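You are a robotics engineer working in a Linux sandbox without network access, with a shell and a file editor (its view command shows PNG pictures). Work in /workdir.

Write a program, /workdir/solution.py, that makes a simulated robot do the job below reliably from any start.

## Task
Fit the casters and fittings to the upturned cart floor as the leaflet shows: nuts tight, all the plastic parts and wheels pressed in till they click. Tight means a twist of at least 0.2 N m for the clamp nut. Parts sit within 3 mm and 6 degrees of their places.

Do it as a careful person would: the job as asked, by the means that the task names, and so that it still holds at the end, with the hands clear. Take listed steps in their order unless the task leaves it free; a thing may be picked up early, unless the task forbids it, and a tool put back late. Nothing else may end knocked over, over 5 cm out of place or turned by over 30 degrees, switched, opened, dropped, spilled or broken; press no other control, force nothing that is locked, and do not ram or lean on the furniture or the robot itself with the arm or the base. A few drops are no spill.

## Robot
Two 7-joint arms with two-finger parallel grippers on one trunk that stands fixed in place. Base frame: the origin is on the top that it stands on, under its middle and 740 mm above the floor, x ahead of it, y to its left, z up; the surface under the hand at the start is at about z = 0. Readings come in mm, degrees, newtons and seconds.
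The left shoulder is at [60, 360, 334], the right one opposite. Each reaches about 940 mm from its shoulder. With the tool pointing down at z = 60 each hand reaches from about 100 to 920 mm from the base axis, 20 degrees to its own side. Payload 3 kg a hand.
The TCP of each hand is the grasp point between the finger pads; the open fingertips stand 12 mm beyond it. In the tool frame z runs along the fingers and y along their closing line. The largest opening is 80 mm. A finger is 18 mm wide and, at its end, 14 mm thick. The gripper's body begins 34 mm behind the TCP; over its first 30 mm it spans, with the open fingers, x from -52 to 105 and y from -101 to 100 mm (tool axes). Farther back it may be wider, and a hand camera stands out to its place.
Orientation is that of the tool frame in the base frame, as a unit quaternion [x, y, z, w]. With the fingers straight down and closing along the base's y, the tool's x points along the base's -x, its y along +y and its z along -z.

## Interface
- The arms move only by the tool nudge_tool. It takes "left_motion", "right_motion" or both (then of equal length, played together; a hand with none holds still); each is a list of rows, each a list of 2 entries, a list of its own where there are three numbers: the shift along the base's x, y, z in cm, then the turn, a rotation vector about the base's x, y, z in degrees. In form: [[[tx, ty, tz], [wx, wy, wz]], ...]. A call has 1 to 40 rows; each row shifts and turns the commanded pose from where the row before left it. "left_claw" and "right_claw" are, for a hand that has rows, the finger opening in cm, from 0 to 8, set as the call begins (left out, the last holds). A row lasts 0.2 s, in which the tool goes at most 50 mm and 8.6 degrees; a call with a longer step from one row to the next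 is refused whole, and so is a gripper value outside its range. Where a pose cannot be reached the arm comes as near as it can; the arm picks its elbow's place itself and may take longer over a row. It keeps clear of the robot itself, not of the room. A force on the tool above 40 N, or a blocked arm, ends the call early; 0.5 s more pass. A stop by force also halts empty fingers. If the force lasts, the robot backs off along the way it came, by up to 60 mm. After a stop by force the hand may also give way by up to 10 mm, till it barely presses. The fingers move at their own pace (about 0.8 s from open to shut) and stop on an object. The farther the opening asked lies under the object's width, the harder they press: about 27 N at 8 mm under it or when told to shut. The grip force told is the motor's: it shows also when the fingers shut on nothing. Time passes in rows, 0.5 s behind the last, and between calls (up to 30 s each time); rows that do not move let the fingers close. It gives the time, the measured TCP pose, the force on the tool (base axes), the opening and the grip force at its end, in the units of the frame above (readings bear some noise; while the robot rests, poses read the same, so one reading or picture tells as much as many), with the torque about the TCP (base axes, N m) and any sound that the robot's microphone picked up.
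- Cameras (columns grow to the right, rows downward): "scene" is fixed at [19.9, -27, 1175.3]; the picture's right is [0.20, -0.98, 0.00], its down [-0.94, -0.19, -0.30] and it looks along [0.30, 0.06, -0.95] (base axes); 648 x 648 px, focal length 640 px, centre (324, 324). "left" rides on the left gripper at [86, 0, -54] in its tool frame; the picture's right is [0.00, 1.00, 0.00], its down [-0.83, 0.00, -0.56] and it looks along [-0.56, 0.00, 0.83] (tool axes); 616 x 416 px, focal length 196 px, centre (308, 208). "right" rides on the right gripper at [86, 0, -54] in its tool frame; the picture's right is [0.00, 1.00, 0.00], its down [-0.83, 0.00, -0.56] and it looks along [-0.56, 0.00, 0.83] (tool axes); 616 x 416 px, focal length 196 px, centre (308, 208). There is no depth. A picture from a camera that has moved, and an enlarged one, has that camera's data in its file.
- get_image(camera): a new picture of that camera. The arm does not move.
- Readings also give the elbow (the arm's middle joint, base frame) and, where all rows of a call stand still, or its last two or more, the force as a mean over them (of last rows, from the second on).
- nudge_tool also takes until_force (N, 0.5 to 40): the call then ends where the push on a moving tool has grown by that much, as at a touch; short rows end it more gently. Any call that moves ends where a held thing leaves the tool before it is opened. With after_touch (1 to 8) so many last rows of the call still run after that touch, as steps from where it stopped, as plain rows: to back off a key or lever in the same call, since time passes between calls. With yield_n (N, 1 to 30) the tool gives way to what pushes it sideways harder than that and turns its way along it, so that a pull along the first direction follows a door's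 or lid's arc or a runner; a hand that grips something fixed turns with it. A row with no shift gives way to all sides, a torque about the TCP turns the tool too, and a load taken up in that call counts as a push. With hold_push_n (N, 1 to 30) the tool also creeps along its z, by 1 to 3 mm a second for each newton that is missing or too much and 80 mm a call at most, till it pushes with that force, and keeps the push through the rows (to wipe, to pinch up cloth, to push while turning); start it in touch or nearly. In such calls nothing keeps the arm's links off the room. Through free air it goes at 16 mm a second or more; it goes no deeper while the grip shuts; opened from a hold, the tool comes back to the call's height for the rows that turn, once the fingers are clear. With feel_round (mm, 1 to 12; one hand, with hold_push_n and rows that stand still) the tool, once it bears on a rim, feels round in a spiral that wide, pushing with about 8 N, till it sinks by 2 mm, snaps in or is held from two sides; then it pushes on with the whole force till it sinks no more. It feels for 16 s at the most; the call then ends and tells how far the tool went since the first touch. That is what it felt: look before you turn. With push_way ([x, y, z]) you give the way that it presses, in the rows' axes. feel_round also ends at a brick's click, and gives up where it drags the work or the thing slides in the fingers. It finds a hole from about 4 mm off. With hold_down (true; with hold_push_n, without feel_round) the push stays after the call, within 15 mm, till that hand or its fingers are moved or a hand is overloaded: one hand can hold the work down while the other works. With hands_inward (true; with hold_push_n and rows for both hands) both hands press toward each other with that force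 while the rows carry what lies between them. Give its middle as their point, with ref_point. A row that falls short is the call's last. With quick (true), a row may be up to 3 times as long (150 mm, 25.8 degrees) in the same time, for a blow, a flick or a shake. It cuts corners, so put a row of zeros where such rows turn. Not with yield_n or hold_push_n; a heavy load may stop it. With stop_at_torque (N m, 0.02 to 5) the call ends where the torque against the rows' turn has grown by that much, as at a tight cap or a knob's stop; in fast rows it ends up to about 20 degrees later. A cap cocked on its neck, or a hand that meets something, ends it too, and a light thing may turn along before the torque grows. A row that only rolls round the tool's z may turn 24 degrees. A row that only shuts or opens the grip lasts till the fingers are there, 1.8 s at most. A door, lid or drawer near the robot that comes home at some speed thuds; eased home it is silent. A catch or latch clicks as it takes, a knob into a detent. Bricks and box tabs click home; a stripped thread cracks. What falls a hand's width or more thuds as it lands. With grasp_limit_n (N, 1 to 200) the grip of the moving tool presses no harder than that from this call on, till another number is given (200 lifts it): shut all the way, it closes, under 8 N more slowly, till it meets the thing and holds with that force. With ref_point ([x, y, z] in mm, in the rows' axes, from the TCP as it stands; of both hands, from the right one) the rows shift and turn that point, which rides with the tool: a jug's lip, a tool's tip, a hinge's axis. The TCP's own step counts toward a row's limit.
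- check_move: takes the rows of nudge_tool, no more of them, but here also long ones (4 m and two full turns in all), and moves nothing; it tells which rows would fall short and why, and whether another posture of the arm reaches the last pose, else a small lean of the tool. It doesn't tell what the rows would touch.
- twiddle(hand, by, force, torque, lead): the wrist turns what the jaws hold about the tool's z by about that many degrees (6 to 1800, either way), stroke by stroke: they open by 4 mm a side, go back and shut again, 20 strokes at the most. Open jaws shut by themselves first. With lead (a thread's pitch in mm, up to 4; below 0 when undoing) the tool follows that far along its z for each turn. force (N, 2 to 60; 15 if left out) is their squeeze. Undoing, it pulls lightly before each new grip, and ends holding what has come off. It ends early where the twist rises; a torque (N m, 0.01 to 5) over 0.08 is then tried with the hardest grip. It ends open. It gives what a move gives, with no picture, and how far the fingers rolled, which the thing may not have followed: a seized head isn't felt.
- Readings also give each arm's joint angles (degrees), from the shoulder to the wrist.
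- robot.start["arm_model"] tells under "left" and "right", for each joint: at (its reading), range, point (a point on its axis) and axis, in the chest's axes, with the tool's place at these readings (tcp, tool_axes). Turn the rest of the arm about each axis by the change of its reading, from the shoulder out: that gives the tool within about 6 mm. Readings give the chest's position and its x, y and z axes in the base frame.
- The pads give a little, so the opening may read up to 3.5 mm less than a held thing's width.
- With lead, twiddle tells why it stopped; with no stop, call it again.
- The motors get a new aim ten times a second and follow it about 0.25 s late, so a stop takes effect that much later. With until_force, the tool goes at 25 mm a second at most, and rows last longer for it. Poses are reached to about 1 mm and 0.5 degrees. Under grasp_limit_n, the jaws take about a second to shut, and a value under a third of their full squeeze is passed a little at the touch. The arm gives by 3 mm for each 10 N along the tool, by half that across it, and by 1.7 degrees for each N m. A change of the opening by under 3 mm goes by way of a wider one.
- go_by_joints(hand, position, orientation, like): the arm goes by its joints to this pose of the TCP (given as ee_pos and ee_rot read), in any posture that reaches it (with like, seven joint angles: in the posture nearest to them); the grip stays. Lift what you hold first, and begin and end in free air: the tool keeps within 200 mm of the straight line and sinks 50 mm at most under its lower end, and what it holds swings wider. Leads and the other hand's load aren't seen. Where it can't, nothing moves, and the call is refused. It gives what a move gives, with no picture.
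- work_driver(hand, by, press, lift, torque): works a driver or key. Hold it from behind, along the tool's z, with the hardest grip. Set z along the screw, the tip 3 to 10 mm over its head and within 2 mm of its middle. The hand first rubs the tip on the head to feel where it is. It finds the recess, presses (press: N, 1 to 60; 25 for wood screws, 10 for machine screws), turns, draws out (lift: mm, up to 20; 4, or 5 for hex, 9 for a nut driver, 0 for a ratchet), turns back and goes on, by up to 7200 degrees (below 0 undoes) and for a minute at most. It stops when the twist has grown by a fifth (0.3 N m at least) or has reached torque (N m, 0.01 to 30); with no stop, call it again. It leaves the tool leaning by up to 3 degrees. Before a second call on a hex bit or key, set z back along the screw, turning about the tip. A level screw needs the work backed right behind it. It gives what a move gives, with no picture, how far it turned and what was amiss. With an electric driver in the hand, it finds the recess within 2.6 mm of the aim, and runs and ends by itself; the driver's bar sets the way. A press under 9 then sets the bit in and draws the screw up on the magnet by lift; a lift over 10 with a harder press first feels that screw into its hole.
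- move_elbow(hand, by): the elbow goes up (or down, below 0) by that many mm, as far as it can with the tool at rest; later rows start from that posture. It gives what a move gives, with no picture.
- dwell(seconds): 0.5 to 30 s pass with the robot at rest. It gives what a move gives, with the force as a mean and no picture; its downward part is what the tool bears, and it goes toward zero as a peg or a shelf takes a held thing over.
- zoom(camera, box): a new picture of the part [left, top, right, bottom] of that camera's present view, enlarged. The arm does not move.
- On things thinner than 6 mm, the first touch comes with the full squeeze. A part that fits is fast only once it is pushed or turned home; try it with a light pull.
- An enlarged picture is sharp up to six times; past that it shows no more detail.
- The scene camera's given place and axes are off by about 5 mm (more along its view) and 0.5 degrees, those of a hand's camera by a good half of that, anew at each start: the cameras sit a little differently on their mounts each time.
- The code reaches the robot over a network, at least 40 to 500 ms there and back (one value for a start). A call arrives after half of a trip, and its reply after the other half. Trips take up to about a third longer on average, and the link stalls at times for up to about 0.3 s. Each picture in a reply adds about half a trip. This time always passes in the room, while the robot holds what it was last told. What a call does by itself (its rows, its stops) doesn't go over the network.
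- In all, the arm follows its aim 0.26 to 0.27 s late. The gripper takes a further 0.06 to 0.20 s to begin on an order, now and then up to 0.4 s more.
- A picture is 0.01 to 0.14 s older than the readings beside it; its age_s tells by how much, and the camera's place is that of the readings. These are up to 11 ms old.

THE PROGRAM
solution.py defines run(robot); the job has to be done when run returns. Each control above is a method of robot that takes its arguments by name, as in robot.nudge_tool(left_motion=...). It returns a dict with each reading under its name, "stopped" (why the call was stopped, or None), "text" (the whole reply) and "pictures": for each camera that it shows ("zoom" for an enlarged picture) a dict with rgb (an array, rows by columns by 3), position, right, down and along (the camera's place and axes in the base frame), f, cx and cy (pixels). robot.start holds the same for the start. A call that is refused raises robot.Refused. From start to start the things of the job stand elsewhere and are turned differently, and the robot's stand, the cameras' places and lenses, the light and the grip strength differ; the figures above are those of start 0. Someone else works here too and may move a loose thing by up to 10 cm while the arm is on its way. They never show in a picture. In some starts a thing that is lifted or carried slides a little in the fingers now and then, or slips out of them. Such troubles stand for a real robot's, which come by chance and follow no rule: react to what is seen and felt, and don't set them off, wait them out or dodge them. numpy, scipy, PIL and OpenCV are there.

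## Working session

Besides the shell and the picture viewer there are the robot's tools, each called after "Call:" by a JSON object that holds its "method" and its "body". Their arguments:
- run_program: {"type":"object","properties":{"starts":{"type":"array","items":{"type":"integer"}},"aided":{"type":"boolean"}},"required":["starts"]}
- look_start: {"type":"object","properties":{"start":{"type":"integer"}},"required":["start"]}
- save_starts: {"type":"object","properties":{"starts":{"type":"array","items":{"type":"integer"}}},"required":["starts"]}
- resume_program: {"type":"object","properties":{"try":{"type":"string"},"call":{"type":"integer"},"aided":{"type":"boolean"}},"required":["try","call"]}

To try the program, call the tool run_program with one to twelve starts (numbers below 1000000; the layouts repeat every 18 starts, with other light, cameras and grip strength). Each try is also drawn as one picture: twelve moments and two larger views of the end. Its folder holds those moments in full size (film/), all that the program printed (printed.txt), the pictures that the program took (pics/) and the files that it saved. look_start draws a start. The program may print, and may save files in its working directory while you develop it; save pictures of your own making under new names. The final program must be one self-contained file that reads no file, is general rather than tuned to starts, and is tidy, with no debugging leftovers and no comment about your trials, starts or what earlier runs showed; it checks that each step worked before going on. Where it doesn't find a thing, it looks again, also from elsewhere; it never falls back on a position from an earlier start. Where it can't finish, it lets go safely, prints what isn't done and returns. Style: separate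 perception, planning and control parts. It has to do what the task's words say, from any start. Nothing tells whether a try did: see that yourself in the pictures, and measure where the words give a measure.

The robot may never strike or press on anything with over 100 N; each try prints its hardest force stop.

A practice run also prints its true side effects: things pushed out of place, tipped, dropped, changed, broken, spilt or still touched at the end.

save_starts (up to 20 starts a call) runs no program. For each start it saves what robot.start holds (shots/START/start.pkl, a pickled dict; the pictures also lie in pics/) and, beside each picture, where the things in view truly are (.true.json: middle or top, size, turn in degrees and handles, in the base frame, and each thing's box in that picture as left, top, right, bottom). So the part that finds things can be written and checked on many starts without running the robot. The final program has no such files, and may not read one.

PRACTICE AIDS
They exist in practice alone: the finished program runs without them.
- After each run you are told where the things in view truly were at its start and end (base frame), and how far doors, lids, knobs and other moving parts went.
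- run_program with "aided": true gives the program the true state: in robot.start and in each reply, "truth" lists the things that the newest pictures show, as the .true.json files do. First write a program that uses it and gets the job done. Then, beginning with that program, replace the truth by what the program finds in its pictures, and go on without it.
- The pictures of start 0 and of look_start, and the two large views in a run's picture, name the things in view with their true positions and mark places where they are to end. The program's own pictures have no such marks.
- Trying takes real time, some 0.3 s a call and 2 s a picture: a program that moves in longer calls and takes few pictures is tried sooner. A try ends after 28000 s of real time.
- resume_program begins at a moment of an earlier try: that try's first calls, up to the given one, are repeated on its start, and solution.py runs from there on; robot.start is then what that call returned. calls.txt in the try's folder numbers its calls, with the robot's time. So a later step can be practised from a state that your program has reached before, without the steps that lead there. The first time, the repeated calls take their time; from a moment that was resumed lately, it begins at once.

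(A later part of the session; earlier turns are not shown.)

View /workdir/view/a.png

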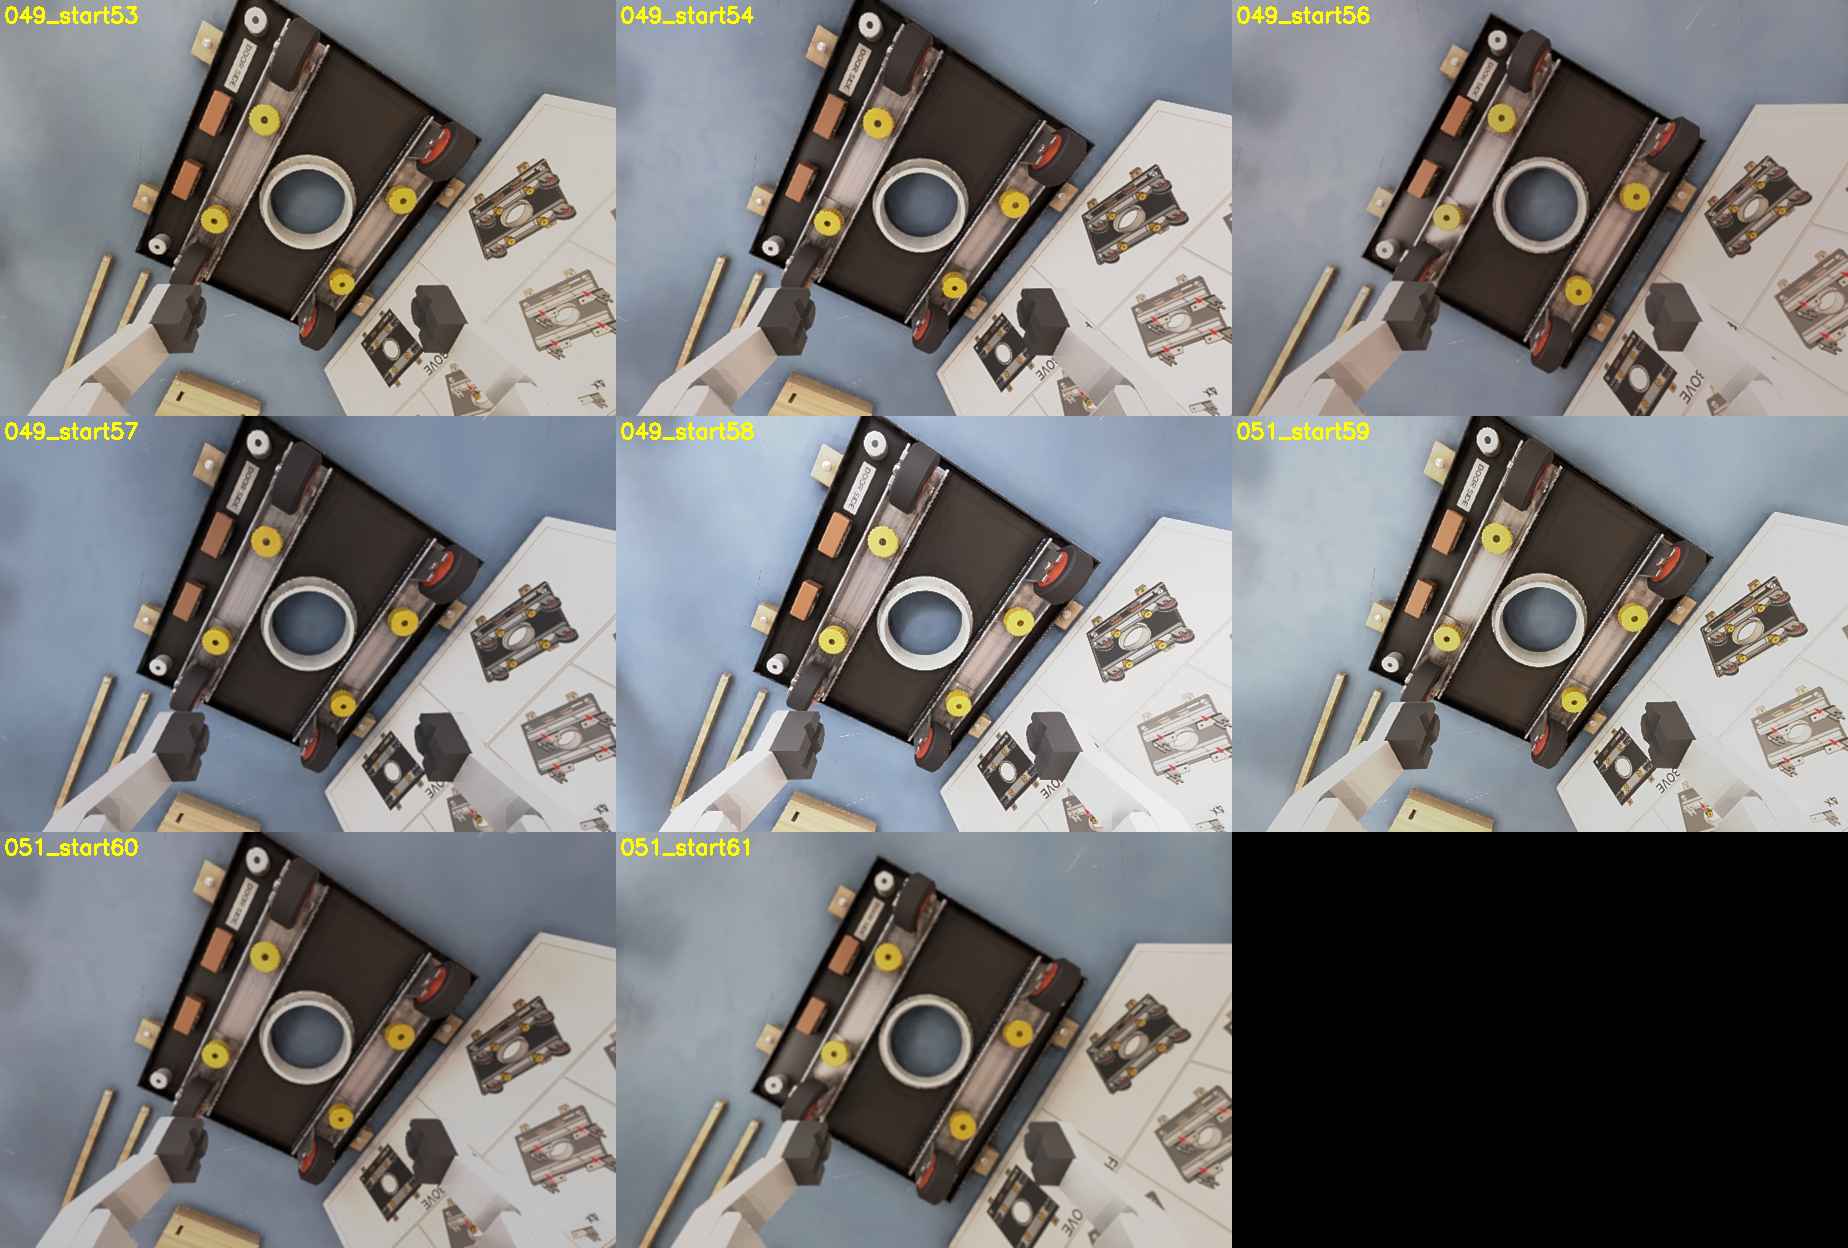

